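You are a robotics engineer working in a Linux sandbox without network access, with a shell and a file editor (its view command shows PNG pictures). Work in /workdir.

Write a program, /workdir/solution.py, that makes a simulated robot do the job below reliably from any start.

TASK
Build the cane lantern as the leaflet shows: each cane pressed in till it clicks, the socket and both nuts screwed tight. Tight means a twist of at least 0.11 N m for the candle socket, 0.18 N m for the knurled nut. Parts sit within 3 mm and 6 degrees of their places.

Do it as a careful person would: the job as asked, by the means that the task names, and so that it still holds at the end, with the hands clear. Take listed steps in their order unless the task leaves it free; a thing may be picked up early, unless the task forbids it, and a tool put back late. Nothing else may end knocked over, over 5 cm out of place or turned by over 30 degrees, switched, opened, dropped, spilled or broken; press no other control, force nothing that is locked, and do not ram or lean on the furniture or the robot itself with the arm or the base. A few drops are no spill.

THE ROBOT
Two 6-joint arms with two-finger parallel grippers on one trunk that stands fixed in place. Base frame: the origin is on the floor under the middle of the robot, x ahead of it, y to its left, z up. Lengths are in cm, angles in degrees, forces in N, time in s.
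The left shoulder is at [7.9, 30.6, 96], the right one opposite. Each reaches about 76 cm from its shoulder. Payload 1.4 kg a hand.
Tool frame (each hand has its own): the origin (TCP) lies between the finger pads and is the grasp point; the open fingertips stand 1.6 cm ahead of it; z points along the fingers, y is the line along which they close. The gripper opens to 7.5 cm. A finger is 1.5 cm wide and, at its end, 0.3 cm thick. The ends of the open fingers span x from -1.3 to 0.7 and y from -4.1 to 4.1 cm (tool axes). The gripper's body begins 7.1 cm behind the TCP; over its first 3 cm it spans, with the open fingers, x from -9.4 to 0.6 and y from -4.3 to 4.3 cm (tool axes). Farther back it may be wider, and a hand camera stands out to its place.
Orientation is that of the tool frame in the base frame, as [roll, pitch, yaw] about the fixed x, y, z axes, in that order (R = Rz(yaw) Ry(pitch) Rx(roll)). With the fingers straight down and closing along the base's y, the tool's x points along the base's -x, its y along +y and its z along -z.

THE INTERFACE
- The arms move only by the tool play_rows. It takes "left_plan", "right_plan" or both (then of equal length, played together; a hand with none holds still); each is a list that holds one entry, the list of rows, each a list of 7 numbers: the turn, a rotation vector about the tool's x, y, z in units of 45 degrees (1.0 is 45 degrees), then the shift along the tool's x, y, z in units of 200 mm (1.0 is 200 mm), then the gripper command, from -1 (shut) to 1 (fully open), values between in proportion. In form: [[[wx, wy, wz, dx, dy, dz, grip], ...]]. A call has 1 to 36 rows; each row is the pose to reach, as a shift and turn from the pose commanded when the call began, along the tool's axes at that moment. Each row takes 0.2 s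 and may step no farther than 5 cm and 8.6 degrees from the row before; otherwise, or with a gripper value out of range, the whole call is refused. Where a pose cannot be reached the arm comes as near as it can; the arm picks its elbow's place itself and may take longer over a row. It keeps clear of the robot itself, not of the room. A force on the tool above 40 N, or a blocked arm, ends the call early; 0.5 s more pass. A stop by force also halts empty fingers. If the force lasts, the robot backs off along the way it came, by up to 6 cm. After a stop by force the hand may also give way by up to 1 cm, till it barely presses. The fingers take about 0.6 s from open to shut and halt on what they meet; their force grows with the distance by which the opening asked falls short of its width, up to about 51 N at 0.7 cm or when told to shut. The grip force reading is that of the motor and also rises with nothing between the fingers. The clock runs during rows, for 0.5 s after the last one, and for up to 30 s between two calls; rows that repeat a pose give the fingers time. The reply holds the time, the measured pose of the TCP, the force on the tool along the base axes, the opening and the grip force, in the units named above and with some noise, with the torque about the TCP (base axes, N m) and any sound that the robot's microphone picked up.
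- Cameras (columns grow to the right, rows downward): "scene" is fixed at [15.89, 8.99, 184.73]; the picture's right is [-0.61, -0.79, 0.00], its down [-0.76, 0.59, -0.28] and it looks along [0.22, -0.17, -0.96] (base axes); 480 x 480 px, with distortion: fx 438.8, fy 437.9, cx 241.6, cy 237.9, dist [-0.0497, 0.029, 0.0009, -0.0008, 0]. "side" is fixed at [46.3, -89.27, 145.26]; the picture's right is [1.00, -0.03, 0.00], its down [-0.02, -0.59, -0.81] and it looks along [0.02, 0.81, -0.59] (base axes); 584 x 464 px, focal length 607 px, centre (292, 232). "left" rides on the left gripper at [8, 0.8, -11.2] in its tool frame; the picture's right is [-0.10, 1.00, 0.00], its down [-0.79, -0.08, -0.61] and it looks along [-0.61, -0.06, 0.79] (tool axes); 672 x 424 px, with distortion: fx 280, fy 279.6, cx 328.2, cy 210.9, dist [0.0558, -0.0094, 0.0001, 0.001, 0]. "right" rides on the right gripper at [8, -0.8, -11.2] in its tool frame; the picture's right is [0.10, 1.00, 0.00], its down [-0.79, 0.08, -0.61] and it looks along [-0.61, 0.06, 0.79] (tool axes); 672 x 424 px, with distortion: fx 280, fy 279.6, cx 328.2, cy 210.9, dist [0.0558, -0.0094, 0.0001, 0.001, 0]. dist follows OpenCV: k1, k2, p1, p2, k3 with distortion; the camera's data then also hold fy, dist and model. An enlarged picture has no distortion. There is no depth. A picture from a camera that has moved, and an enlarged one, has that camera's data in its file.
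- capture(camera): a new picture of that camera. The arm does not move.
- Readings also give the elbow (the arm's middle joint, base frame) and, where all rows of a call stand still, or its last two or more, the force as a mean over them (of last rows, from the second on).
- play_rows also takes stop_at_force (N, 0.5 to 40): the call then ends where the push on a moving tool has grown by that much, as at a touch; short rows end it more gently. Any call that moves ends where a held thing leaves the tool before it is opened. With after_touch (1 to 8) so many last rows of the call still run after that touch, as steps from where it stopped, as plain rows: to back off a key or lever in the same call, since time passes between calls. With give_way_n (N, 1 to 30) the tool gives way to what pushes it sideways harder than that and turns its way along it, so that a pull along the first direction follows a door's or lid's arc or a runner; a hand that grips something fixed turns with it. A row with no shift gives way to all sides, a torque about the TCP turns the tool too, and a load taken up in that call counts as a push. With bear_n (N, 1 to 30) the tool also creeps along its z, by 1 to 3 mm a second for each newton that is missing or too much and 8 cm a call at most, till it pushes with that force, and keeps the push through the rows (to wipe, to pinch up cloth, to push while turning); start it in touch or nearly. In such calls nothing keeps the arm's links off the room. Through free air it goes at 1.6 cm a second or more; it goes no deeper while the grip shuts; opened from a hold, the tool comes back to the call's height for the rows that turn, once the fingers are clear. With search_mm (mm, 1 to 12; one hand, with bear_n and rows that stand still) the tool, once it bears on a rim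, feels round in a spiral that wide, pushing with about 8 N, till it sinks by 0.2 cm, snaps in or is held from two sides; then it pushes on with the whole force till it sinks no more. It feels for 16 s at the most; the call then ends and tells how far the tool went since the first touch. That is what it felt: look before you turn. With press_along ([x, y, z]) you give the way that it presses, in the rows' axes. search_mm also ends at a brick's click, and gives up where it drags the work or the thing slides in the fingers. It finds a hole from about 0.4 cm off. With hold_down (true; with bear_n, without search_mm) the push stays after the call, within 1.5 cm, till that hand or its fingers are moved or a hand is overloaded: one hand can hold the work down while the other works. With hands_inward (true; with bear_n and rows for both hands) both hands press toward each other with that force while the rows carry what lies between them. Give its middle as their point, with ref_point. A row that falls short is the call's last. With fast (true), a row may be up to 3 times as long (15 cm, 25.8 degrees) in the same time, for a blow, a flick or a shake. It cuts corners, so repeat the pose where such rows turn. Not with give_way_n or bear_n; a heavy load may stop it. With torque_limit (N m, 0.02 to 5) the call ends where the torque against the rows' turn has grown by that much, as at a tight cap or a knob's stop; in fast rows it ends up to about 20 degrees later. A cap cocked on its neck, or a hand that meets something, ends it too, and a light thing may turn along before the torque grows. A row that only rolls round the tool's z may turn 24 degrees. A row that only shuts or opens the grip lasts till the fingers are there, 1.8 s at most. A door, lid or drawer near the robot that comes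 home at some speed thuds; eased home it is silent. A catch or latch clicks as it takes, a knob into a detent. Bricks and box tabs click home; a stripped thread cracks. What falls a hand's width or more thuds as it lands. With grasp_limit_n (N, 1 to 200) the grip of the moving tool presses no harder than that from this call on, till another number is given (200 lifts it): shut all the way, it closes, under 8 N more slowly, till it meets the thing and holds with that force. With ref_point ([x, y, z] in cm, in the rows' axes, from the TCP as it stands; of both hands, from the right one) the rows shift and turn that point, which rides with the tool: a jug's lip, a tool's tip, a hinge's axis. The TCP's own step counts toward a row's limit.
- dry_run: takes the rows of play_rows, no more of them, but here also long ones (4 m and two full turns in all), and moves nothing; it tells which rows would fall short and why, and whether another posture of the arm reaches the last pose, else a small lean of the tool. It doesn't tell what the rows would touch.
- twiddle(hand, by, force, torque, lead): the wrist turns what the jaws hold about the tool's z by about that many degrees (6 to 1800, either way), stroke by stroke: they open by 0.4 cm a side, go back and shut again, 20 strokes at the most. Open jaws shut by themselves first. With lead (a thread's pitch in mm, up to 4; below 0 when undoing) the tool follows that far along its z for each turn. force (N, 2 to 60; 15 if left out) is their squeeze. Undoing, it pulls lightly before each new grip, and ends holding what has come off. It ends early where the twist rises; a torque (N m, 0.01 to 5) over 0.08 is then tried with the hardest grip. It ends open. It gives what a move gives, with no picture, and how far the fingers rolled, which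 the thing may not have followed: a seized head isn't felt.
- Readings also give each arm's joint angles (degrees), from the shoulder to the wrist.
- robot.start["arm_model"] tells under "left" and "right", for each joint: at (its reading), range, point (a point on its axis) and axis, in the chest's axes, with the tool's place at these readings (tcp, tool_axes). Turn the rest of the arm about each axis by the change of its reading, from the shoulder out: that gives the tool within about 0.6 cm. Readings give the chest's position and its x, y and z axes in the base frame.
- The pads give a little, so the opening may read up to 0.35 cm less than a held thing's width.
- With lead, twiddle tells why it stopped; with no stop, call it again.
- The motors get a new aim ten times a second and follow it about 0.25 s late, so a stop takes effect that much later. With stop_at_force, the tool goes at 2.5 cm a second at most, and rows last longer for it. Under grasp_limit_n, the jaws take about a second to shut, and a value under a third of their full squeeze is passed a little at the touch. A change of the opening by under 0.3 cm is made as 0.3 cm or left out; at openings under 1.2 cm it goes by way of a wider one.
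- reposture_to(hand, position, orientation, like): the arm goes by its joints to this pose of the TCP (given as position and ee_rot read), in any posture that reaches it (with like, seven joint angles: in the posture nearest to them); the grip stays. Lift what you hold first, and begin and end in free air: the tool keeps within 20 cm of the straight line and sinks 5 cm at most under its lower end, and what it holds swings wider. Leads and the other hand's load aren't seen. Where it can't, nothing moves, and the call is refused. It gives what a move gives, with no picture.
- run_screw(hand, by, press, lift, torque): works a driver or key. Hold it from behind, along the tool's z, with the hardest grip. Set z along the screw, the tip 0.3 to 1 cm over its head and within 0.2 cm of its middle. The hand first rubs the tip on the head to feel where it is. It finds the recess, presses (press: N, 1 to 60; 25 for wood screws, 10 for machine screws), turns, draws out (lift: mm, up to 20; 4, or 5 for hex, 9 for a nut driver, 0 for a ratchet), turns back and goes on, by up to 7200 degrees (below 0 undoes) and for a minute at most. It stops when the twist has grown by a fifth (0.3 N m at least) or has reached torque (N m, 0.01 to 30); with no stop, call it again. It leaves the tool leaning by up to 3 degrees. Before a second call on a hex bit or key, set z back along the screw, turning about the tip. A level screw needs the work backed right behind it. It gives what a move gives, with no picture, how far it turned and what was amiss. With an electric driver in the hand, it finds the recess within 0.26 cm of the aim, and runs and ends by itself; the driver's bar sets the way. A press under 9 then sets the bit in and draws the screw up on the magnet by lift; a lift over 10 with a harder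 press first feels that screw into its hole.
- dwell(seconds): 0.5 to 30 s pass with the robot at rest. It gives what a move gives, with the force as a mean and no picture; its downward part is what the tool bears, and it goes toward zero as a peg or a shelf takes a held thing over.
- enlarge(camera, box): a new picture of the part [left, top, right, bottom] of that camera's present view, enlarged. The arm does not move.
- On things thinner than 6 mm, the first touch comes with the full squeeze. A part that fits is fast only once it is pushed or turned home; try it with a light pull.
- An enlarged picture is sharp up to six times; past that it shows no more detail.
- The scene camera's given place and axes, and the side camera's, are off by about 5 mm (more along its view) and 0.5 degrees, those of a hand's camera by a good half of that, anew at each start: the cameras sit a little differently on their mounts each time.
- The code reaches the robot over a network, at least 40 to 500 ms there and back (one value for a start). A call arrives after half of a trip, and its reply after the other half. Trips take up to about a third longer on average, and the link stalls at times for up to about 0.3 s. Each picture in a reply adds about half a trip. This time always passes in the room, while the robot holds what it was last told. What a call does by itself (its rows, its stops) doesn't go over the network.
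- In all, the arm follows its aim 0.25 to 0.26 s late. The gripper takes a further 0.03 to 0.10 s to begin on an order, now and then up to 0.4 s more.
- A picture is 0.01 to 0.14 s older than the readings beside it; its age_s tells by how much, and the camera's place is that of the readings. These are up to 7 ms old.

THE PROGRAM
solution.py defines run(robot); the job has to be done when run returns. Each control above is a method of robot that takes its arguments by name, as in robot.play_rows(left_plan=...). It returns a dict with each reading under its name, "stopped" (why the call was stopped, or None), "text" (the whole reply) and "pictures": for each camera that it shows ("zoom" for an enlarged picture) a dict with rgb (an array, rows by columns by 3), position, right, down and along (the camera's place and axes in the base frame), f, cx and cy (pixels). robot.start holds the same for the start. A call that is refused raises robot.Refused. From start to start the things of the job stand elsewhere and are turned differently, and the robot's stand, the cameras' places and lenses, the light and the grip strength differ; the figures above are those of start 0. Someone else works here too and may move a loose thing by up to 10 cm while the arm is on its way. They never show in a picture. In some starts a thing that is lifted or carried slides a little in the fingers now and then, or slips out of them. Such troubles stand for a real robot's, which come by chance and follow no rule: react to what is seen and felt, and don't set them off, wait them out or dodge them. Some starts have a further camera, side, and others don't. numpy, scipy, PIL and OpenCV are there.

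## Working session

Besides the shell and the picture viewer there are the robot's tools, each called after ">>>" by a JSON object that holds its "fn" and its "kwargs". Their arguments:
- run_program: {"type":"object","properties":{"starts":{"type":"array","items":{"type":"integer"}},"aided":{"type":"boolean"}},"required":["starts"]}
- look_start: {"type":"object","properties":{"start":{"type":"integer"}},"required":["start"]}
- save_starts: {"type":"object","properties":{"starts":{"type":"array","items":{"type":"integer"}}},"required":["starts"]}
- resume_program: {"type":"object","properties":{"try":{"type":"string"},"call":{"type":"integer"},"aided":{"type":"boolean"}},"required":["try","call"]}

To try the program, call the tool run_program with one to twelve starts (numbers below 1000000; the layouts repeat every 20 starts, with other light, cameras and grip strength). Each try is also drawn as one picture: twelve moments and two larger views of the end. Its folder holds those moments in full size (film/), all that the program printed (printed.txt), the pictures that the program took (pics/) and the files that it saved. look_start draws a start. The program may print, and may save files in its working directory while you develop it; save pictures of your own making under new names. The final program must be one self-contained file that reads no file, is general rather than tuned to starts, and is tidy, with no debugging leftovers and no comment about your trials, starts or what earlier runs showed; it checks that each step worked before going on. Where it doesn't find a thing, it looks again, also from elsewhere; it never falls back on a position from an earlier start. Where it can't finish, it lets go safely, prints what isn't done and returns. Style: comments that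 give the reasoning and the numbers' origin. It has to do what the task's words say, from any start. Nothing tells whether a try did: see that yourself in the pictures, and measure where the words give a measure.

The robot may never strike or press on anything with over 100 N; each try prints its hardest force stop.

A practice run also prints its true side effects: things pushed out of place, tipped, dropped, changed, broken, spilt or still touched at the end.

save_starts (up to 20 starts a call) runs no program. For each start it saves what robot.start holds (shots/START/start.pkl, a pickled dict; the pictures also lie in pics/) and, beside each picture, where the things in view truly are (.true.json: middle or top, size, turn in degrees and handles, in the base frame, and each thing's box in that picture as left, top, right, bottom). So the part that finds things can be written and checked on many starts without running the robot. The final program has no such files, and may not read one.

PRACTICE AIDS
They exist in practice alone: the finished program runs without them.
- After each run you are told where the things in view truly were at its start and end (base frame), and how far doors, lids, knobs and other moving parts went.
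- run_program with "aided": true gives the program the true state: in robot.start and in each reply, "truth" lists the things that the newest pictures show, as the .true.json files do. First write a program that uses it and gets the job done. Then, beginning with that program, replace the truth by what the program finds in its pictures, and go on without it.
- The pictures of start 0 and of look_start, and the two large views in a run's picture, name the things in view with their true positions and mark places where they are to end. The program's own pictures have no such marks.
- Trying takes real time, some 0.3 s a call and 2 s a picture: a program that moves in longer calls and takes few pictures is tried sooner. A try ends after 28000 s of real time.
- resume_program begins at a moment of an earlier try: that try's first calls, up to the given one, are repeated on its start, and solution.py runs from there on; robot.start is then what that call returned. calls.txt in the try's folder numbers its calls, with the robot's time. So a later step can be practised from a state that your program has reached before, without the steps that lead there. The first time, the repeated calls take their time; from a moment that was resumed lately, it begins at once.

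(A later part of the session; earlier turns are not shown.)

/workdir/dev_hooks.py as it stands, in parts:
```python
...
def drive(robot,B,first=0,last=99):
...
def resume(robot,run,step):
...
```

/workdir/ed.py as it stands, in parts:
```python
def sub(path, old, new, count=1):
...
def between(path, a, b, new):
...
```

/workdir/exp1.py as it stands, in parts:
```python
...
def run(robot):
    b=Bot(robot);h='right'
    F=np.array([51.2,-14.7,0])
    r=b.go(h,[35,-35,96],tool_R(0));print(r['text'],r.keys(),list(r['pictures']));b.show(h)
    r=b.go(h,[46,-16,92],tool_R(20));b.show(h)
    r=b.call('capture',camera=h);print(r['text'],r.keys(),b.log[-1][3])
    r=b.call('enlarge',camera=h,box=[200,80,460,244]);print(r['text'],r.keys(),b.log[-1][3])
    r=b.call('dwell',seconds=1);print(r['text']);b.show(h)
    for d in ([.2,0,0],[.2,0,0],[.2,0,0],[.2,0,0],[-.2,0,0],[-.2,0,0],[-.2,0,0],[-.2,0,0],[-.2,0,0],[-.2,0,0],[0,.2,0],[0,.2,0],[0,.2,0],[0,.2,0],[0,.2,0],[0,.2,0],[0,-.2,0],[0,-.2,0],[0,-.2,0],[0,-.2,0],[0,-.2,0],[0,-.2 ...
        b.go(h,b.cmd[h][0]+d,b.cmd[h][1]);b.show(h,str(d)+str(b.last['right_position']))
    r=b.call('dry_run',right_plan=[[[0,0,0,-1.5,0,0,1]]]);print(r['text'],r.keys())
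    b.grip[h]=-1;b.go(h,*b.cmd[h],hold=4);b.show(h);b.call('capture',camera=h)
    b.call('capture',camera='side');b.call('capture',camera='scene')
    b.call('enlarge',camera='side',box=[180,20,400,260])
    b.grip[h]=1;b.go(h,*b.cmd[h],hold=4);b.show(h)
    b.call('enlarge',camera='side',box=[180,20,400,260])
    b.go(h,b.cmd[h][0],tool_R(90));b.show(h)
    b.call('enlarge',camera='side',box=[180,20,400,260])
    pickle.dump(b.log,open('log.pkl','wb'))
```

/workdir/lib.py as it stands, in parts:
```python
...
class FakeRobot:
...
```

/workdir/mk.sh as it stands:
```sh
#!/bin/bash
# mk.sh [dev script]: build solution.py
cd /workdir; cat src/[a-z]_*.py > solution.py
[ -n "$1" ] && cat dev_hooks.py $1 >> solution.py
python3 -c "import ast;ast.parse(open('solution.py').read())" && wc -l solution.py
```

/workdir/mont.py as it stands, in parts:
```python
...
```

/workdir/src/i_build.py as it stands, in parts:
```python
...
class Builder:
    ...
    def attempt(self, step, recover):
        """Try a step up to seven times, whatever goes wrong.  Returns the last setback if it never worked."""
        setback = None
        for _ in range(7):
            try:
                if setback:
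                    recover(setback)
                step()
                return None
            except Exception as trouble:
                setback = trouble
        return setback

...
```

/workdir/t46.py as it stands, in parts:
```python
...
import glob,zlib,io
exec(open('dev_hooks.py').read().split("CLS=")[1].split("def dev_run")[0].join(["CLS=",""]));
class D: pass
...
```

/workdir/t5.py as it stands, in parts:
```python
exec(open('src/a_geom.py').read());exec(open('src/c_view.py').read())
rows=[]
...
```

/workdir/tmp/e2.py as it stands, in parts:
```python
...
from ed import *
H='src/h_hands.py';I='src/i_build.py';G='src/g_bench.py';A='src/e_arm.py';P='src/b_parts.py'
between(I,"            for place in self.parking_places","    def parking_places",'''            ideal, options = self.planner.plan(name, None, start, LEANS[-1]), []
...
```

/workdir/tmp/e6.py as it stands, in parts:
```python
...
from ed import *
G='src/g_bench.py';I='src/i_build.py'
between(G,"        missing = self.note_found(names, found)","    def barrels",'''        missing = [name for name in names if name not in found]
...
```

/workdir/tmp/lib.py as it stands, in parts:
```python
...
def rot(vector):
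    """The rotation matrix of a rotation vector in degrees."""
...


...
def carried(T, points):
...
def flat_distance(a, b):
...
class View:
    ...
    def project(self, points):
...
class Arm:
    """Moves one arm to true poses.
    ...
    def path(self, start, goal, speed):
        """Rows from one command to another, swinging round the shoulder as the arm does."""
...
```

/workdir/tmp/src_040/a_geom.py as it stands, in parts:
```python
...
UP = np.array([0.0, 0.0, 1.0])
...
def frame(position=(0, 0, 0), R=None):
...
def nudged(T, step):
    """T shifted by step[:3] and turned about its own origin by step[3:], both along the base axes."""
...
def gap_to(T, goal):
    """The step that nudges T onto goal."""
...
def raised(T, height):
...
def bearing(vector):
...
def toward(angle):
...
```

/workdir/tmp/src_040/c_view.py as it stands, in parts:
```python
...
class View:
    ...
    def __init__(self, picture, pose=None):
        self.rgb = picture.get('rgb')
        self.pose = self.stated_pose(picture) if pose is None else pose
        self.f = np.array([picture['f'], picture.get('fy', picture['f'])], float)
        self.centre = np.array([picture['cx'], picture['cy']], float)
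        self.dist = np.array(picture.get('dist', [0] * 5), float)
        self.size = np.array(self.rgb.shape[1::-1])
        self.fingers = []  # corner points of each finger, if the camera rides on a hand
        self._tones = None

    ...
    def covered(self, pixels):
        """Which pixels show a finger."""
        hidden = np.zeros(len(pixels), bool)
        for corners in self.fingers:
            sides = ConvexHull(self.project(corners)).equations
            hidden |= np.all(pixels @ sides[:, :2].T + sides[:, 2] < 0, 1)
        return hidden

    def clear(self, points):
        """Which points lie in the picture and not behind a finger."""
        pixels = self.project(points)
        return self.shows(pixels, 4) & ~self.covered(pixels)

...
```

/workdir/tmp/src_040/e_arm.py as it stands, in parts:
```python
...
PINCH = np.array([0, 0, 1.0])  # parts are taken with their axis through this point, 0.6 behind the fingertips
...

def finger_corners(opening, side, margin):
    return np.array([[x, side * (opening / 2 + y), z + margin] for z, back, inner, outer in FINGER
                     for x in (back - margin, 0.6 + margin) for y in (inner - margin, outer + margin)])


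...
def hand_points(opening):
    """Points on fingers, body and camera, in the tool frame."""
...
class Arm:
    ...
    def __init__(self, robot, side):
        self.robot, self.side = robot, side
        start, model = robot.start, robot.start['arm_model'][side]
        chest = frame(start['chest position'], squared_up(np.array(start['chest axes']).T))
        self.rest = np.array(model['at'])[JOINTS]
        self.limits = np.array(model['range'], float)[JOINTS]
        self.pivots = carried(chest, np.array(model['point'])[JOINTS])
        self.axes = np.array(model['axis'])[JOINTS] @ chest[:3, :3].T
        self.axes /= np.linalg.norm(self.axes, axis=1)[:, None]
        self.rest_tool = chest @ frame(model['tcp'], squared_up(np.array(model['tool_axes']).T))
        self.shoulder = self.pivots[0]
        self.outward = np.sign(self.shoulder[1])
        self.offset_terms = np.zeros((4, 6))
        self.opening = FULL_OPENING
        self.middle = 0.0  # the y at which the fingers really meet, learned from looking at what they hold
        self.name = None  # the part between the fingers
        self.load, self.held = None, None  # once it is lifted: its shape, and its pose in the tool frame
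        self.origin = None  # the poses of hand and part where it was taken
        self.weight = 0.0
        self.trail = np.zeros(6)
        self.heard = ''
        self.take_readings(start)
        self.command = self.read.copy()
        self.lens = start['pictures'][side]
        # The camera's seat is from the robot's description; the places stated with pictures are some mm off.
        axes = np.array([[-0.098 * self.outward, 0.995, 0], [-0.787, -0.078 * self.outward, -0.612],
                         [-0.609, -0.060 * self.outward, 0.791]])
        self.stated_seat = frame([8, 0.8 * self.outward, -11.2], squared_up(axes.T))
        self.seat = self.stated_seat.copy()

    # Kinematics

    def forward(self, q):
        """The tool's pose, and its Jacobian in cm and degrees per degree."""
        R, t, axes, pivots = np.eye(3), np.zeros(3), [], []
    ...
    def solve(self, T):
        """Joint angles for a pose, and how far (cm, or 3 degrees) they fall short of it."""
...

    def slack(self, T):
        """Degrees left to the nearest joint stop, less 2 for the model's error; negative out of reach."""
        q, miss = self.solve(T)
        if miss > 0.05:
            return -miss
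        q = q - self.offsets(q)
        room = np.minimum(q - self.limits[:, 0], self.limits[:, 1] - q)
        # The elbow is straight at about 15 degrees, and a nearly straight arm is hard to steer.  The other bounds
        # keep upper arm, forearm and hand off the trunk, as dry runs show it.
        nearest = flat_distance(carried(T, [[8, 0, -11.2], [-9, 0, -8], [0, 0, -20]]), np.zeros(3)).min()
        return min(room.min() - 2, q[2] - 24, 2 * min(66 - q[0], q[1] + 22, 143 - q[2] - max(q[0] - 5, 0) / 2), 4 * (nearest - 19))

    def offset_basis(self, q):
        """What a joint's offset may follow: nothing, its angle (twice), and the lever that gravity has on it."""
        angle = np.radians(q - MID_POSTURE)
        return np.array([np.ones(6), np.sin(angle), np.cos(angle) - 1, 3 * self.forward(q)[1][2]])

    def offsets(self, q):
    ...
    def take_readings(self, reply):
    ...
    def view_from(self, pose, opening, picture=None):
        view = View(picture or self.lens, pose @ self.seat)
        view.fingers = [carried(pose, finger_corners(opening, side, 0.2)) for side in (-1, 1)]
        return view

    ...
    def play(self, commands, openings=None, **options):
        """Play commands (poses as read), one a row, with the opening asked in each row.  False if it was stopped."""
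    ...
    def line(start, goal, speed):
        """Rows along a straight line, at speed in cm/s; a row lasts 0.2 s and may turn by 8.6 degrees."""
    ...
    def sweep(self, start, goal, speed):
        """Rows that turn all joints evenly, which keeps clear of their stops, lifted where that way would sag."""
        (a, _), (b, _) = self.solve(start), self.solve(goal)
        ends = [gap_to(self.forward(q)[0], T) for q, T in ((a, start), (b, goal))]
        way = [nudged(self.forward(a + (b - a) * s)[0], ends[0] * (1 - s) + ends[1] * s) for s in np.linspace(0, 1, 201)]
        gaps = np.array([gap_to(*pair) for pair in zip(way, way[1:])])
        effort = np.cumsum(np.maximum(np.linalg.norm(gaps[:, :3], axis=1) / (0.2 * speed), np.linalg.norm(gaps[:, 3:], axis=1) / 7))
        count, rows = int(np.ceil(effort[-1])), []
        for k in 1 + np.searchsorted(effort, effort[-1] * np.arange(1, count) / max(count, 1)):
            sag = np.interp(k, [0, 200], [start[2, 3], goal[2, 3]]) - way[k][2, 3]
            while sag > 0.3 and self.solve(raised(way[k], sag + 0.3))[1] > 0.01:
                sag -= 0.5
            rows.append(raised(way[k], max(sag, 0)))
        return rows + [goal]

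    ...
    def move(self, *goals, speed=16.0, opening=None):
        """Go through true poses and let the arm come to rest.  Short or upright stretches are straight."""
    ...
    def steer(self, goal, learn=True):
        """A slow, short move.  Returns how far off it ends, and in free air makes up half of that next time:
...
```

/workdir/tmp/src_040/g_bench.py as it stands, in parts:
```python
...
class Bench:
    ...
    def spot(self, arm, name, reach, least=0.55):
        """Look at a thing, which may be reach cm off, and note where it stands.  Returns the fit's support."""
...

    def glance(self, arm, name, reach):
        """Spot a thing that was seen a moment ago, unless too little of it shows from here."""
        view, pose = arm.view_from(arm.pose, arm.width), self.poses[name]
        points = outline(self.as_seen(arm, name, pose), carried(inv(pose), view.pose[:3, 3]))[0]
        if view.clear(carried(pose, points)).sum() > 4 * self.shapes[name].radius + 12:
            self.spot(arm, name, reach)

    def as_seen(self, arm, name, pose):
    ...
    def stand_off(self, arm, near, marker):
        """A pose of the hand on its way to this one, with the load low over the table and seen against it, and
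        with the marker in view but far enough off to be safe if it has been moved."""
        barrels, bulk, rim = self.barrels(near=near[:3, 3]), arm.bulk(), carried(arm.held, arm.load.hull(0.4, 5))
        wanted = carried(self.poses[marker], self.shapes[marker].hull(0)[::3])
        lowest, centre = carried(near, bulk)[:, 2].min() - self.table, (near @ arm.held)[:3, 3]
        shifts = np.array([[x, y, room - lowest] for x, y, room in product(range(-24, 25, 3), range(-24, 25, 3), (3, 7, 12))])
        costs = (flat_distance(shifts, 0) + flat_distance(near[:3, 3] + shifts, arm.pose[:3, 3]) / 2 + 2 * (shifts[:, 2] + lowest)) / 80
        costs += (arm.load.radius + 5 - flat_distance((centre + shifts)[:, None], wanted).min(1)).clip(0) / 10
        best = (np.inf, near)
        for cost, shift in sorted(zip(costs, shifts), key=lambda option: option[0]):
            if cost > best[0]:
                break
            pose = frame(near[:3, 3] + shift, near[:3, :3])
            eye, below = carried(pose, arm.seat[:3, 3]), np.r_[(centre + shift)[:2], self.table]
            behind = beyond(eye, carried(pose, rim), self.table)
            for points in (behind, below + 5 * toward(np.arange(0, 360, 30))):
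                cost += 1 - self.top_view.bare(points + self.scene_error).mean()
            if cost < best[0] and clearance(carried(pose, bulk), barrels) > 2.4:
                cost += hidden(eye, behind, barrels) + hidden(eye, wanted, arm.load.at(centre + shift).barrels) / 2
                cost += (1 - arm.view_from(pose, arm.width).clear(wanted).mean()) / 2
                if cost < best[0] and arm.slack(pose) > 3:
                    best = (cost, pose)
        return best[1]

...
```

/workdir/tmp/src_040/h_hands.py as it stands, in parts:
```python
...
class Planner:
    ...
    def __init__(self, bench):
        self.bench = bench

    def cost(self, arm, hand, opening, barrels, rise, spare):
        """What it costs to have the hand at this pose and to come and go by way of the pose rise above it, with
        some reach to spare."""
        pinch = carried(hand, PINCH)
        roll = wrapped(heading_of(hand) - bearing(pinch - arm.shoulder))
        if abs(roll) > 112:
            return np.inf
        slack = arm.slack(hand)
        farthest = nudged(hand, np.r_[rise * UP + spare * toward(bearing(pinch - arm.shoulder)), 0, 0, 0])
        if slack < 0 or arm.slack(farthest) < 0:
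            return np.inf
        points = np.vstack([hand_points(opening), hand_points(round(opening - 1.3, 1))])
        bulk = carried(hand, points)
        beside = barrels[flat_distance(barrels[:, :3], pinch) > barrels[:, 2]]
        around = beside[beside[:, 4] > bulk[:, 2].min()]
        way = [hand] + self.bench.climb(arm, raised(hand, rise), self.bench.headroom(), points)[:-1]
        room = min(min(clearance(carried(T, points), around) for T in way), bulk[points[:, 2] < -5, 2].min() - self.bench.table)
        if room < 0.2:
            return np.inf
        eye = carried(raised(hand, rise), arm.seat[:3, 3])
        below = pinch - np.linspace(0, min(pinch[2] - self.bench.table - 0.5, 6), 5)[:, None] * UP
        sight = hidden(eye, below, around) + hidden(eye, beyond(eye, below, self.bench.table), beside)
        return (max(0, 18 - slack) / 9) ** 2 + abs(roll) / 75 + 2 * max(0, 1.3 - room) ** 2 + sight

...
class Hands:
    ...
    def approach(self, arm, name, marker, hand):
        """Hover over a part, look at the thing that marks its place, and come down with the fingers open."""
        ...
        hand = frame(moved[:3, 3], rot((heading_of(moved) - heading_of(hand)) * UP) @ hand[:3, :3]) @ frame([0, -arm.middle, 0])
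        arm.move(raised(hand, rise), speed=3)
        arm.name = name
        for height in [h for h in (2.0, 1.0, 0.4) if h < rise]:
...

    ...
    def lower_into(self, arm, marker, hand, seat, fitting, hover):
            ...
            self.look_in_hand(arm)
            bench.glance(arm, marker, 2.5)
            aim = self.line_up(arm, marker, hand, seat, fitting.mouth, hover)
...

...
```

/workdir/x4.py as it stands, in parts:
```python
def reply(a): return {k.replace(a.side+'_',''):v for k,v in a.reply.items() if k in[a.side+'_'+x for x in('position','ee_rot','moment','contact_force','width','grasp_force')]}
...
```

```bash
cd /workdir; cat > x18.py <<'EOF'
@dev_run
def run(robot):
    B=resume(robot,'040_start88',4);a=B.arms[0];a.take_readings(robot.start);a.opening=7.5
    a.command=a.read.copy()
    def show(t):
        r=a.reply;print(t,'t',r['time'],'gap',gap_to(a.command,a.read),'q',a.q,'F',r['right_contact_force'],r.get('stopped'),[r[k] for k in r if 'reach' in k])
    print(robot.start['text'][:900]);show('start')
    def sync():
        r=a.reply
        try:
            rep=robot.reposture_to(hand='right',position=r['right_position'],orientation=r['right_ee_rot'],like=r['right_joint angles'])
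            print(rep['text'][:700]);a.command=a.read.copy();a.take_readings(rep)
        except robot.Refused as e: print('refused',e)
    sync();show('synced')
    a.play([a.command]*4);show('rest')
    c=a.command.copy();inward=toward(bearing(a.shoulder-c[:3,3]))
    for d in (2,6,15):
        T=frame(c[:3,3]+d*inward+3*UP,c[:3,:3]);a.play(a.line(a.command,T,5)+[T]*4);show('in %d'%d)
    sync();show('synced')
    a.play([a.command]*4);show('rest')
    T=raised(a.command,2);a.play(a.line(a.command,T,5)+[T]*4);show('up')
    T=raised(a.command,-2);a.play(a.line(a.command,T,5)+[T]*4);show('down')
    # to a given pose, as read
    T=nudged(a.command,np.array([1,1,2,0,0,10.]));R=T[:3,:3]
    rpy=np.degrees([np.arctan2(R[2,1],R[2,2]),-np.arcsin(R[2,0]),np.arctan2(R[1,0],R[0,0])])
    rep=robot.reposture_to(hand='right',position=T[:3,3].tolist(),orientation=rpy.tolist(),like=a.reply['right_joint angles']);a.command=T;a.take_readings(rep);show('given')
    a.play([a.command]*4);show('rest')
    T=raised(a.command,-2);a.play(a.line(a.command,T,5)+[T]*4);show('down')
EOF
bash mk.sh x18.py
```

```text
2235 solution.py
```

>>> {"fn": "resume_program", "kwargs": {"try": "040_start88", "call": 326, "aided": true}}

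```text
start 88: the program ran to its end; ended at 575 s after 12 calls; force stops 1, the hardest at 40 N; side effects: none; picture: runs/042_start88/film.png
truly, at the start (base frame, cm): lantern foot middle [47.6, -6.7, 79.0], turned 90.0 degrees; short candle middle [44.2, -23.9, 75.9], turned 68.0 degrees; lantern glass middle [62.5, -21.3, 77.8], turned 66.0 degrees; lantern ring middle [41.6, 14.9, 74.7], turned -77.0 degrees; candle socket middle [36.9, -23.8, 75.5], turned 134.0 degrees; lantern cane middle [39.5, 28.0, 78.7], turned -90.0 degrees; lantern cane middle [43.3, 28.0, 78.7], turned -90.0 degrees; lantern cane middle [47.1, 28.0, 78.7], turned -90.0 degrees; lantern cane middle [50.9, 28.0, 78.7], turned -90.0 degrees; lantern cane middle [54.7, 28.0, 78.7], turned -90.0 degrees; lantern cane middle [58.5, 28.0, 78.7], turned -90.0 degrees; lantern cane middle [39.5, -34.0, 78.7], turned -90.0 degrees; lantern cane middle [43.3, -34.0, 78.7], turned -90.0 degrees; lantern cane middle [47.1, -34.0, 78.7], turned -90.0 degrees; lantern cane middle [50.9, -34.0, 78.7], turned -90.0 degrees; lantern cane middle [54.7, -34.0, 78.7], turned -90.0 degrees
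truly, at the end (base frame, cm): lantern foot middle [39.9, -8.6, 79.0], turned 46.0 degrees; short candle middle [39.9, -8.6, 79.2], turned 97.0 degrees; lantern glass middle [62.5, -21.3, 77.8], turned 66.0 degrees; lantern ring middle [41.6, 14.9, 74.7], turned -77.0 degrees; candle socket middle [39.9, -8.6, 77.3], turned 112.0 degrees; lantern cane middle [39.5, 28.0, 78.7], turned -90.0 degrees; lantern cane middle [43.3, 28.0, 78.7], turned -90.0 degrees; lantern cane middle [47.1, 28.0, 78.7], turned -90.0 degrees; lantern cane middle [50.9, 28.0, 78.7], turned -90.0 degrees; lantern cane middle [54.7, 28.0, 78.7], turned -90.0 degrees; lantern cane middle [58.5, 28.0, 78.7], turned -90.0 degrees; lantern cane middle [39.5, -34.0, 78.7], turned -90.0 degrees; lantern cane middle [43.3, -34.0, 78.7], turned -90.0 degrees; lantern cane middle [47.1, -34.0, 78.7], turned -90.0 degrees; lantern cane middle [50.9, -34.0, 78.7], turned -90.0 degrees; lantern cane middle [54.7, -34.0, 78.7], turned -90.0 degrees
right_width: 7.49
right_grasp_force: 0.1
right_joint angles: [8.3, 74.9, 0.0, 20.8, 67.3, 89.2, 1.1]
right_elbow: [33.21, -26.02, 102.89]
chest position: [-0.01, -0.01, 95.99]
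chest axes: [[1.0, 0.0, 0.0], [0.0, 1.0, 0.0], [0.0, 0.0, 1.0]]
synced t 555.7 gap [ 0.6   0.09  0.89  0.33 -1.87  0.13] q [ 8.3 74.9 20.8 67.3 89.2  1.1] F [6.7, 0.5, -0.7] None []
rest t 557.3 gap [0. 0. 0. 0. 0. 0.] q [ 8.5 75.8 26.2 68.3 89.3  1.1] F [9.0, 1.0, 0.7] stopped in row 4 (right hand): the force on the tool passed its limit at 40 N (the readings are from after the stop); the commanded pose is now the measured one []
in 2 t 559.5 gap [ 0.49  0.03  0.5   0.14 -1.09 -0.  ] q [ 8.5 63.4 42.6 63.1 89.3  1.1] F [8.6, 2.3, 1.6] None []
in 6 t 561.9 gap [ 0.05  0.02  0.    0.01 -0.1  -0.  ] q [ 8.5 50.6 68.  51.4 89.3  1.1] F [2.1, 0.9, -0.3] None []
in 15 t 565.1 gap [ 0.12  0.05  0.05  0.04 -0.3  -0.1 ] q [  8.5  31.3 101.4  37.1  89.3   1.1] F [1.8, 0.9, -0.6] None []
time: 565.9
left_position: [14.54, 55.22, 93.86]
left_ee_rot: [-179.6, 8.0, -109.4]
left_contact_force: [0.0, -0.9, -0.2]
left_moment: [-0.02, 0.01, 0.02]
left_width: 7.49
left_grasp_force: 0.0
left_joint angles: [-71.5, 1.6, 0.0, 111.5, 58.8, 89.5, -0.9]
left_elbow: [6.89, 32.59, 122.4]
right_position: [43.14, -24.06, 81.88]
right_ee_rot: [179.1, 9.9, -172.6]
right_contact_force: [3.0, -0.2, 1.4]
right_moment: [-0.01, 0.07, 0.03]
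right_width: 7.49
right_grasp_force: 0.1
right_joint angles: [8.6, 31.4, 0.0, 101.4, 37.3, 89.3, 1.2]
right_elbow: [21.62, -27.61, 118.51]
chest position: [-0.01, -0.01, 95.99]
chest axes: [[1.0, 0.0, 0.0], [0.0, 1.0, 0.0], [0.0, 0.0, 1.0]]
stops so far: 1, the har
synced t 565.9 gap [-0.08  0.09 -0.04 -0.03  0.2   0.1 ] q [  8.6  31.4 101.4  37.3  89.3   1.2] F [3.0, -0.2, 1.4] None []
rest t 567.2 gap [-0.07  0.01 -0.05 -0.03  0.2  -0.  ] q [  8.5  31.3 101.4  37.3  89.3   1.1] F [0.8, 0.0, -0.9] None []
up t 569.0 gap [-0.15  0.01 -0.46 -0.06  0.5   0.1 ] q [ 8.5 29.9 99.7 40.8 89.3  1.1] F [0.9, -0.3, -1.2] None []
down t 570.8 gap [ 0.13  0.01  0.3   0.15 -0.38  0.02] q [  8.4  30.9 101.3  37.2  89.3   1.1] F [0.0, 0.0, 1.0] None []
given t 571.7 gap [-0.01 -0.28  0.11 -0.04 -0.22 -0.72] q [ 9.7 31.3 96.  42.6 87.9 -6.8] F [-1.9, 0.2, -0.4] None []
rest t 573.0 gap [-0.01 -0.09  0.11 -0.04 -0.22 -0.42] q [ 9.9 31.3 96.  42.5 88.  -6.9] F [0.0, -0.8, -0.2] None []
down t 574.8 gap [ 0.13 -0.1   0.37 -0.04 -0.54 -0.34] q [ 9.9 33.1 97.6 38.9 88.  -7. ] F [0.3, -0.3, -0.7] None []
```

```bash
cd /workdir; cat > t47.py <<'EOF'
from lib import *
st=pickle.load(open('shots/0/start.pkl','rb'))
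ims=[]
for side in('left','right'):
    a=Arm(FakeRobot(st),side);v=a.view_from(a.pose,7.5);im=v.rgb[...,::-1].copy()
    body=np.array(list(product((-9.4,0.6),(-4.3,4.3),(-7.1,-10.1))))
    for c,col in [(f,(255,128,0)) for f in v.fingers]+[(carried(a.pose,body),(0,0,255))]:
        p=v.project(c);cv2.polylines(im,[np.int32(p[ConvexHull(p).vertices])],True,col,1)
    ims.append(im);print(a.limits.T)
cv2.imwrite('tmp/body.png',np.hstack(ims))
EOF
python3 t47.py; for s in 83 85 97; do grep -B7 "SETBACK Lost('the foot" runs/040_start$s/log.txt | grep -E "fit f|SETB|stand_off" | cut -c1-150; done
```

```text
[[-148.  -88.    2.  -88.    2. -118.]
 [ 173.  118.  175.   88.  178.  118.]]
[[-148.  -88.    2.  -88.    2. -118.]
 [ 173.  118.  175.   88.  178.  118.]]
[305 586s]    fit f0305_88.jpg r1.1 sup 1.00 n 30 step [-0.01 -0.02  0.01  0.28 -0.76  0.  ]
[305 586s]    fit f0305_89.jpg r1.1 sup 1.00 n 30 step [ 0.03 -0.02 -0.04  0.28 -1.33  0.01]
[306 586s]    fit f0306_90.jpg r7.8 sup 0.52 n 289 step [-0.2   0.1   0.16  0.02  0.04 -0.7 ]
[306 586s]    fit f0306_91.jpg r7.8 sup 0.52 n 289 step [-0.2   0.1   0.16  0.02  0.04 -0.72]
[306 586s]    fit f0306_92.jpg r7.8 sup 0.52 n 289 step [-0.2   0.1   0.16  0.02  0.04 -0.72]
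[306 586s] recover> SETBACK Lost('the foot is not where it was') [('right', 'candle', 2.1, None), ('left', None, 4.62, None)] attempt>fit>lower_into>s
[892 1448s]    fit f0892_195.jpg r7.8 sup 1.00 n 324 step [-0.04 -0.05  0.01 -0.1  -0.08  2.09]
[892 1448s]    fit f0892_196.jpg r7.8 sup 1.00 n 324 step [-0.04 -0.05  0.01 -0.1  -0.07  2.09]
[893 1448s]    fit f0893_197.jpg r7.8 sup 0.35 n 238 step [-0.11 -0.4  -0.03 -0.   -0.04 -1.73]
[893 1448s]    fit f0893_198.jpg r7.8 sup 0.36 n 237 step [-0.11 -0.24  0.05 -0.01 -0.02 -1.89]
[893 1448s]    fit f0893_199.jpg r7.8 sup 0.35 n 238 step [-0.11 -0.34 -0.   -0.01 -0.04 -1.85]
[893 1448s] recover> SETBACK Lost('the foot is not where it was') [('right', None, 2.16, None), ('left', 'ring', 3.24, None)] attempt>fit>lower_into>s
[1023 1722s]    fit f1023_228.jpg r1.3 sup 1.00 n 18 step [ 0.    0.    0.03 -0.    0.24  0.  ]
[1023 1722s]    fit f1023_229.jpg r1.3 sup 1.00 n 18 step [ 0.    0.    0.03 -0.    0.42  0.  ]
[1024 1722s]    fit f1024_230.jpg r7.8 sup 0.51 n 459 step [ 0.15 -0.42  0.11 -0.14 -0.11 -0.3 ]
[1024 1722s]    fit f1024_231.jpg r7.8 sup 0.51 n 459 step [ 0.15 -0.42  0.11 -0.14 -0.12 -0.3 ]
[1024 1722s]    fit f1024_232.jpg r7.8 sup 0.48 n 461 step [ 0.15 -0.34  0.11 -0.11 -0.16  0.2 ]
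[1024 1722s] recover> SETBACK Lost('the foot is not where it was') [('right', 'nut 2', 2.44, None), ('left', None, 4.03, None)] attempt>fit_nut>fit>lo
[1064 1786s]    fit f1064_238.jpg r1.3 sup 1.00 n 16 step [-0.03  0.    0.02 -0.    0.06  0.  ]
[1064 1786s]    fit f1064_239.jpg r1.3 sup 1.00 n 16 step [-0.04  0.    0.03  0.   -0.18 -0.  ]
[1065 1786s]    fit f1065_240.jpg r7.8 sup 0.51 n 457 step [-0.   -0.3   0.02 -0.08 -0.07  0.07]
[1065 1786s]    fit f1065_241.jpg r7.8 sup 0.51 n 457 step [ 0.   -0.3   0.02 -0.08 -0.07  0.07]
[1065 1786s]    fit f1065_242.jpg r7.8 sup 0.51 n 457 step [ 0.   -0.3   0.02 -0.08 -0.07  0.09]
[1065 1786s] recover> SETBACK Lost('the foot is not where it was') [('right', 'nut 2', 2.44, None), ('left', None, 4.03, None)] attempt>fit_nut>fit>lo
[1105 1852s]    fit f1105_248.jpg r1.3 sup 1.00 n 18 step [-0.   -0.    0.02 -0.    0.24  0.  ]
[1105 1852s]    fit f1105_249.jpg r1.3 sup 1.00 n 18 step [-0.   -0.    0.03  0.    0.43 -0.  ]
[1106 1852s]    fit f1106_250.jpg r7.8 sup 0.52 n 454 step [-0.   -0.28  0.02 -0.1  -0.11  0.07]
[1106 1852s]    fit f1106_251.jpg r7.8 sup 0.51 n 454 step [-0.01 -0.28  0.02 -0.1  -0.12  0.06]
[1106 1852s]    fit f1106_252.jpg r7.8 sup 0.52 n 455 step [-0.   -0.28  0.02 -0.1  -0.12  0.08]
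[1106 1852s] recover> SETBACK Lost('the foot is not where it was') [('right', 'nut 2', 2.44, None), ('left', None, 4.03, None)] attempt>fit_nut>fit>lo
```

View /workdir/tmp/body.png

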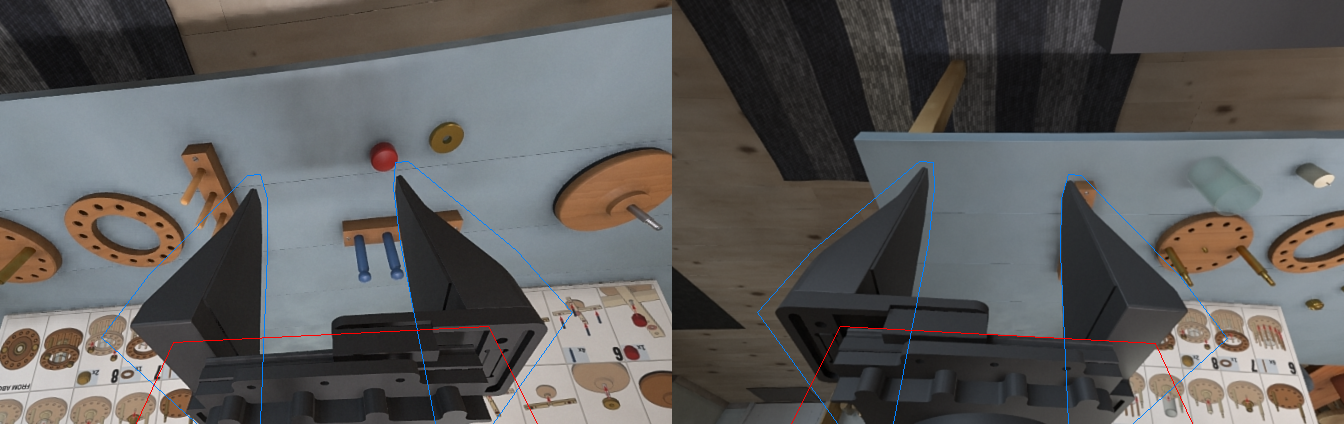

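```bash
cd /workdir; ls runs/040_start83/pics | grep -E "_(left|right).png" | head; python3 mont.py tmp/m.png 3 0.8 runs/040_start83/f0306_90.jpg runs/040_start85/f0893_197.jpg runs/040_start97/f1024_230.jpg; grep -B12 "SETBACK Lost('the foot" runs/040_start97/log.txt | grep -E "stand_off|lower_into" | head -3| cut -c1-160
```

```text
000_left.png
000_right.png
[1021 1718s] lower_into> right nut 2 [43.23 -2.7  85.01] heading 75 lean 10
[1021 1718s]   stand_off shift [12.   -9.   -8.62] low 3.0
[1024 1722s] recover> SETBACK Lost('the foot is not where it was') [('right', 'nut 2', 2.44, None), ('left', None, 4.03, None)] attempt>fit_nut>fit>lower_into>s
```

View /workdir/tmp/m.png

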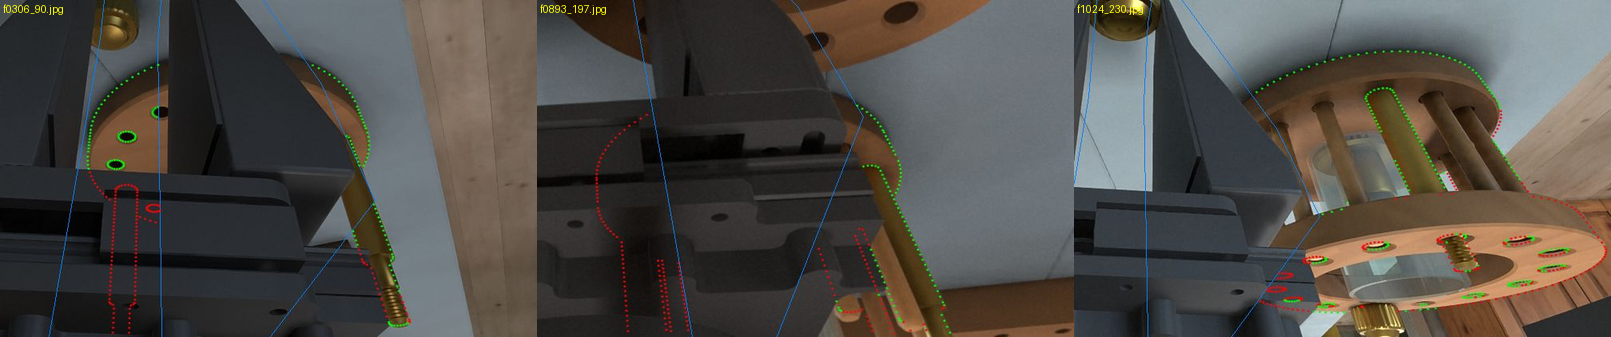

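```bash
cd /workdir; cat > tmp/e1.py <<'EOF'
import sys; sys.path.insert(0,'/workdir')
from ed import *
A='src/e_arm.py'
sub(A,'''

def finger_corners(''','''BODY = np.array(list(product((-9.4, 0.8), (-4.4, 4.4), (-6.0, -10.1))))  # its corners, the fingers' slides included


def finger_corners(''')
between(A,'    def slack(self, T):','    def offset_basis','''    def leeway(self, q):
        """Degrees left to the nearest joint stop at these readings, less 2 for the model's error.

        A wrist that is bent farther than it reads meets its stop early, and the hand then swings out.  The elbow
        is straight at about 15 degrees, and a nearly straight arm is hard to steer.
        """
        room = np.minimum(q - self.limits[:, 0], self.limits[:, 1] - q) - 2
        return min(room.min(), room[3] - 2.5 * self.offsets(q)[3], q[2] - 24)

    def slack(self, T):
        """The leeway at a true pose; negative out of reach."""
        q, miss = self.solve(T)
        if miss > 0.05:
            return -miss
        q = q - self.offsets(q)
        # The further bounds keep upper arm, forearm and hand off the trunk, as dry runs show it.
        nearest = flat_distance(carried(T, [[8, 0, -11.2], [-9, 0, -8], [0, 0, -20]]), np.zeros(3)).min()
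        return min(self.leeway(q), 2 * min(66 - q[0], q[1] + 22, 143 - q[2] - max(q[0] - 5, 0) / 2), 4 * (nearest - 19))

    def can_follow(self, command):
        q, miss = self.solve(command)
        return miss < 0.01 and self.leeway(q) > -2

''')
sub(A,"while sag > 0.3 and self.solve(raised(way[k], sag + 0.3))[1] > 0.01:","while sag > 0.3 and not self.can_follow(raised(way[k], sag)):")
sub(A,"view.fingers = [carried(pose, finger_corners(opening, side, 0.2)) for side in (-1, 1)]",
      "view.gripper = [carried(pose, corners) for corners in (BODY, *(finger_corners(opening, side, 0.2) for side in (-1, 1)))]")
sub(A,'''                self.command = self.read.copy()
                return False
        return True
''','''                self.command = self.read.copy()
                if not self.met_twist:
                    self.restate_command()
                return False
        return True

    def restate_command(self):
        """Rows count from the robot's commanded pose, which is unknown after a move was cut short: name it outright."""
        position, orientation, angles = (self.reply[self.side + key] for key in ('_position', '_ee_rot', '_joint angles'))
        with suppress(self.robot.Refused):
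            self.take_readings(self.robot.reposture_to(hand=self.side, position=position, orientation=orientation, like=angles))
''')
C='src/c_view.py'
sub(C,"self.fingers = []  # corner points of each finger, if the camera rides on a hand","self.gripper = []  # corner points of its body and of each finger, if the camera rides on a hand")
sub(C,'"""Which pixels show a finger."""','"""Which pixels show the gripper."""')
sub(C,"for corners in self.fingers:","for corners in self.gripper:")
sub(C,"and not behind a finger.","and not behind the gripper.")
for f in('dev_hooks.py','lib.py'):
    s=open(f).read().replace('view.fingers','view.gripper').replace('v.fingers','v.gripper');open(f,'w').write(s)
G='src/g_bench.py'
sub(G,"def glance(self, arm, name, reach):","def glance(self, arm, name, reach, least=0.55):")
sub(G,"            self.spot(arm, name, reach)\n","            self.spot(arm, name, reach, least)\n")
sub(G,"                cost += (1 - arm.view_from(pose, arm.width).clear(wanted).mean()) / 2\n",
"""                cost += (1 - arm.view_from(pose, arm.width).clear(wanted).mean()) / 2
                cost += max(10 - np.linalg.norm(wanted - eye, axis=1).min(), 0) / 10  # from nearer, outlines fit badly
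""")
H='src/h_hands.py'
sub(H,'''        self.bench = bench

    def cost(self, arm, hand, opening, barrels, rise, spare):
        """What it costs to have the hand at this pose and to come and go by way of the pose rise above it, with
        some reach to spare."""
''','''        self.bench = bench
        self.caution = 0  # the setbacks in the present step; each one makes plans keep farther from the arms' limits

    def cost(self, arm, hand, opening, barrels, rise, spare):
        """What it costs to have the hand at this pose and to come and go by way of the pose rise above it.

        It must have reach to spare, and should have a little over a centimetre, the error of a look from afar.
        """
        def reaches(farther):
            return arm.slack(nudged(hand, np.r_[rise * UP + farther * toward(bearing(pinch - arm.shoulder)), 0, 0, 0])) >= 0

''')
between(H,"        farthest = nudged(hand,","        points = np.vstack([hand_points(opening)",'''        if slack < 0 or ((stretched := not reaches(1.2 + 0.7 * self.caution)) and not reaches(spare)):
            return np.inf
''')
sub(H,"return (max(0, 18 - slack) / 9) ** 2 + abs(roll) / 75 + 2 * max(0, 1.3 - room) ** 2 + sight",
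      "return 3 * stretched + (max(0, 18 - slack) / 9) ** 2 + abs(roll) / 75 + 2 * max(0, 1.3 - room) ** 2 + sight")
sub(H,'''        arm.move(raised(hand, rise), speed=3)
''','''        leaning = (hand @ frame(PINCH, rot([0, -more, 0])) @ frame(-PINCH) for more in (0, 2, 4, 6))  # each reaches farther
        hand = next((T for T in leaning if arm.slack(raised(T, rise)) >= 0), hand)
        arm.move(raised(hand, rise), speed=3)
''')
sub(H,"bench.glance(arm, marker, 2.5)","bench.glance(arm, marker, 2.5, 0.45)")
I='src/i_build.py'
sub(I,'''        for _ in range(7):
            try:
''','''        for self.planner.caution in range(7):
            try:
''')
EOF
python3 tmp/e1.py; sed -i 's/for self.planner.caution in range(7):/for count in range(7):\n            self.planner.caution = count/' src/i_build.py; grep -n "fingers" src/*.py | grep -v '"""\|#' | head; cat > t47.py <<'EOF'
from lib import *
st=pickle.load(open('shots/0/start.pkl','rb'))
ims=[]
for side in('left','right'):
    a=Arm(FakeRobot(st),side);v=a.view_from(a.pose,7.5);im=v.rgb[...,::-1].copy()
    for c in v.gripper:
        p=v.project(c);cv2.polylines(im,[np.int32(p[ConvexHull(p).vertices])],True,(0,0,255),1)
    ims.append(im)
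cv2.imwrite('tmp/body.png',np.hstack(ims))
EOF
python3 t47.py; (python3 t23.py 0 1 2 3 4 5 6 7 8 9 > tmp/p1.txt 2>&1 &  python3 t23.py 10 11 12 13 14 15 16 17 18 19 > tmp/p2.txt 2>&1; wait); cat tmp/p1.txt tmp/p2.txt
```

```text
src/i_build.py:50:        With the fingers nearly upright they reach about 46 cm for screwing and 50 cm for pressing; within 36 cm
src/i_build.py:250:                raise Setback('the fingers missed the %s' % name)
Still running in the background as job /tmp/bash_jobs.1000/9b76ce33e832 (pid 11425).
```

View /workdir/tmp/body.png

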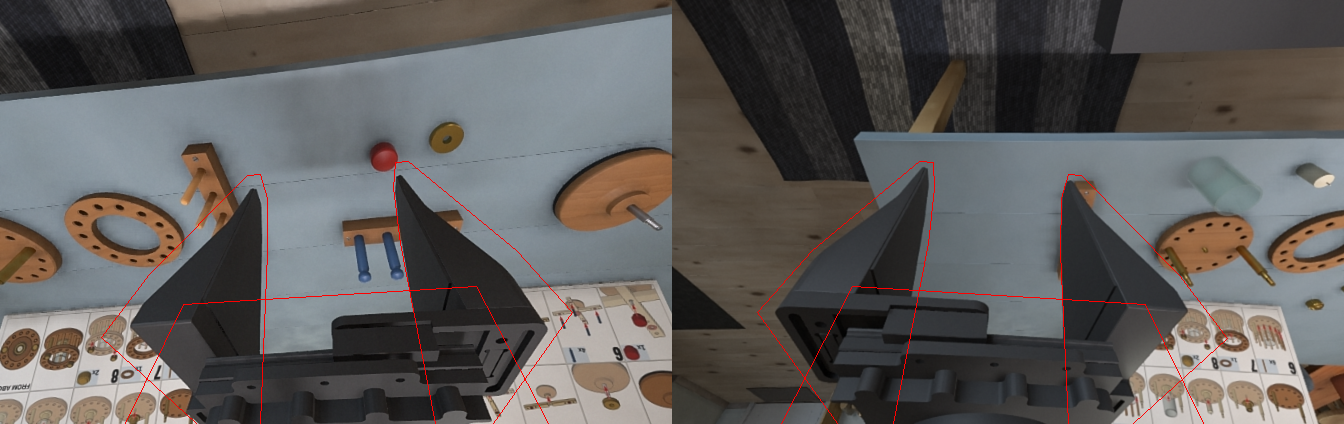

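```bash
cd /workdir; sed -i 's/(-4.4, 4.4), (-6.0, -10.1)/(-4.4, 4.4), (-6.5, -10.1)/' src/e_arm.py; cat tmp/p1.txt tmp/p2.txt
```

```text
0 rg:l20/1.0 ->(59,9,0) ft:r10/0.5 ->(40,4,105) | st:r20/3.0a97 ce:r10/0.2 gs:r10/0.5 | 30/3 20/2 10/2 0/2 10/2 20/2 10/1 10/2 0/2 20/2 10/2 20/2 | rg:l20/3.0 n1:l45/4.4 ->(48,33,0) n1:l10/2.0a135 Tl10/135 n2:l30/1.9 ->(48,33,0) n2:l0/2.1a97 Tl0/135 43s
1 ft:r10/1.4 ->(40,-4,75) | st:l20/3.0a97 ce:r20/0.8 gs:r50/5.8 ->(47,-41,0) gs:r0/0.1 | 10/2 10/2 0/2 20/2 20/2 20/2 30/3 20/2 10/2 0/3 10/2 20/2 | rg:l0/1.9 n1:l38/3.1 ->(48,23,0) n1:l10/2.1a135 Tr10/135 n2:l45/4.6 ->(45,13,0) n2:l20/2.9a75 Tr0/135 44s
2 ft:l20/1.8 ->(39,-7,60) | st:r20/3.3a97 ce:r10/0.3 gs:r66/9.7 ->(47,-42,0) gs:r0/0.0 | 0/2 0/2 0/2 20/2 10/2 20/2 20/3 10/2 30/3 10/2 10/2 20/2 | rg:l0/2.1 n1:r0/2.1a105 Tr0/105 n2:l10/2.1a120 Tr10/120 36s
3 rg:l10/0.7 ->(55,9,0) ft:r20/1.8 ->(35,8,0) | st:r0/0.1 ->(39,-18,0) st:r20/2.8a112 ce:l0/0.6 gs:r10/0.3 | 0/3 20/2 10/2 0/2 0/2 10/2 0/2 20/2 10/2 10/2 0/2 10/3 | rg:l0/2.2 n1:l0/2.1a127 Tl0/127 n2:l10/2.1a120 Tl0/112 35s
4 ft:l10/0.4 ->(36,-4,0) | st:r0/3.1a52 ce:l0/0.2 gs:r20/0.9 | 0/2 20/2 10/2 10/2 0/2 10/2 0/2 20/2 10/2 20/2 0/2 10/2 | rg:l10/1.7 n1:l20/2.8a112 Tr0/105 n2:l30/3.2 ->(48,33,0) n2:l0/2.0a135 Tr0/135 34s
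5 gs:r0/0.0 ->(47,-41,0) ft:l20/1.4 ->(39,-8,30) | st:l10/3.0a52 ce:r20/0.9 gs:r0/0.1 | 0/2 0/2 20/2 20/2 10/2 20/2 20/3 20/3 10/2 10/2 10/2 20/2 | rg:l0/2.1 n1:l20/3.2a60 Tr10/120 n2:r45/4.5 ->(47,-20,0) n2:r0/1.8a82 Tr0/105 39s
6 ft:r30/3.2 ->(39,13,135) | st:l20/3.3a135 ce:r20/0.8 gs:r30/2.0 | 20/3 30/3 20/2 10/2 10/2 20/2 0/2 0/2 0/2 20/2 10/2 20/2 | rg:l10/2.5 n1:l30/2.0 ->(47,38,0) n1:l0/2.0a112 Tl0/112 n2:l0/1.4 ->(33,-2,0) n2:l0/1.7a112 Tl0/127 42s
7 st:r30/1.9 ->(39,18,0) ft:r38/3.7 ->(40,3,90) | st:l0/2.9a52 ce:r10/0.3 gs:r10/0.2 | 0/2 20/2 10/2 10/2 10/2 20/2 10/1 10/2 10/2 0/2 20/2 20/2 | rg:l0/1.3 n1:l30/1.9 ->(48,26,0) n1:l0/1.9a135 Tl0/135 n2:l0/0.1 ->(39,19,0) n2:l10/1.9a112 Tr0/135 88s
8 ft:r0/0.7 ->(40,-9,45) | st:r0/3.4a52 ce:r0/0.2 gs:r30/1.9 | 0/2 0/2 0/2 20/2 10/2 20/2 20/3 20/3 10/2 20/2 10/2 20/2 | rg:l0/2.3 n1:l20/3.1a97 Tr10/135 n2:r0/1.9a90 Tr0/105 31s
9 ft:r10/0.7 ->(41,-4,75) | st:r20/3.2a97 ce:r0/0.3 gs:l45/4.6 ->(45,38,0) gs:l10/0.5 | 10/1 10/2 0/2 0/2 20/2 20/2 30/3 20/2 10/2 0/3 10/2 20/2 | rg:l0/2.0 n1:l20/2.8a135 Tr10/135 n2:r38/3.0 ->(47,-19,0) n2:r0/2.0a97 Tr0/135 43s
10 rg:l20/1.0 ->(63,34,0) ft:r10/0.6 ->(35,8,0) | st:r0/0.1 ->(41,-27,0) st:r20/2.8a112 ce:r38/3.0 ->(48,-29,0) ce:r10/0.2 gs:l38/3.6 ->(30,-7,0) gs:l0/0.1 | 0/3 20/2 10/2 0/2 0/2 10/2 0/2 20/2 10/2 10/2 0/2 10/3 | rg:l0/2.6 n1:r20/3.0a75 Tl0/112 n2:l0/2.1a127 Tl0/127 41s
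11 n1:l0/0.0 ->(39,43,0) ft:l20/1.1 ->(41,4,105) | st:r10/2.9a52 ce:l50/5.4 ->(47,42,0) ce:l0/0.3 gs:r10/0.6 | 20/3 20/2 10/2 0/3 10/2 20/2 10/2 10/2 0/2 0/2 20/2 20/2 | rg:l0/2.1 n1:l0/2.0a97 Tl0/135 n2:l45/4.4 ->(47,19,0) n2:l10/1.9a135 Tl10/135 118s
12 ft:r10/1.0 ->(36,-7,0) | st:r20/3.0a112 ce:r10/0.3 gs:r0/0.1 | 0/2 20/2 10/2 10/2 0/2 10/2 0/3 20/2 10/2 20/2 0/2 10/2 | rg:l10/1.9 n1:l0/2.0a135 Tr0/135 n2:l0/0.6 ->(30,7,0) n2:r0/1.8a112 Tr0/112 33s
13 | st:l0/3.2a52 ce:r20/2.6 gs:r20/0.9 | 30/3 10/2 10/2 0/2 0/2 0/1 0/2 20/2 10/2 10/2 0/2 0/2 | rg:l0/1.7 n1:l0/2.0a120 Tl0/120 n2:l10/2.8a120 Tl0/135 33s
14 ft:r20/1.6 ->(45,-9,45) | st:r20/3.3a135 ce:r0/0.3 gs:r66/10.3 ->(48,-26,0) gs:r0/0.1 | 0/2 10/2 0/2 20/2 20/2 30/4 20/3 20/3 20/2 20/2 20/3 30/3 | rg:l20/2.8 n1:r45/4.2 ->(48,-25,0) n1:r0/1.9a112 Tr0/112 n2:l10/0.5 ->(38,5,0) n2:r20/2.5a112 Tr20/112 54s
15 ft:r10/1.4 ->(38,-5,0) | st:r20/3.0a112 ce:r30/2.2 gs:r38/3.0 ->(47,-18,0) gs:r0/0.1 | 0/2 20/2 10/2 20/2 10/2 20/3 0/3 20/2 10/2 20/2 0/2 20/2 | rg:l10/1.8 n1:l20/3.0a90 Tr10/120 n2:l55/9.5 ->(56,23,0) n2:l10/2.2a135 Tl0/135 106s
16 ft:r20/1.6 ->(44,-9,45) | st:r20/3.3a135 ce:r10/0.2 gs:r10/0.2 | 10/2 0/2 0/2 20/2 30/3 30/4 20/3 20/3 20/2 20/2 20/3 30/3 | rg:r0/2.6 n1:r38/3.0 ->(48,-25,0) n1:r0/1.9a105 Tr0/112 n2:l55/13.6 ->(51,12,0) n2:l10/0.6 ->(38,5,0) n2:r20/2.5a112 Tr20/112 107s
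17 ft:r10/0.5 ->(42,3,105) | st:r10/2.9a52 ce:l55/7.1 ->(46,43,0) ce:l10/0.4 gs:r10/0.4 | 20/3 20/2 10/2 0/3 10/2 20/2 20/3 20/3 0/2 0/2 20/2 20/2 | rg:l0/2.0 n1:r38/3.1 ->(46,-15,0) n1:r10/2.1a135 Tr10/135 n2:l0/2.6a97 Tl0/135 43s
```

```bash
cd /workdir; tail -2 tmp/p2.txt; cat > x19.py <<'EOF'
@dev_run
def run(robot):
    B=resume(robot,'040_start84',0);drive(robot,B,1,2)
EOF
bash mk.sh x19.py
```

```text
18 ft:l10/0.4 ->(44,-3,90) | st:r20/2.9a97 ce:r20/0.9 gs:l53/6.6 ->(40,49,0) gs:l20/0.9 | 20/2 20/2 20/3 20/2 20/2 30/5 30/3 20/2 10/2 20/2 30/3 30/3 | rg:l0/2.1 n1:l57/10.8 ->(52,24,0) n1:l10/2.3a135 Tl10/135 n2:l20/0.9 ->(38,11,0) n2:r20/2.8a135 Tr0/135 120s
19 ft:l10/0.5 ->(36,-4,0) | st:r20/3.0a112 ce:r0/1.8 gs:l0/0.7 | 0/2 10/2 10/2 10/2 0/2 0/2 0/2 20/2 10/2 20/2 0/2 0/1 | rg:l10/1.7 n1:l10/2.3a120 Tr0/135 n2:l30/3.2 ->(30,8,0) n2:r0/1.8a105 Tr0/105 32s
2239 solution.py
```

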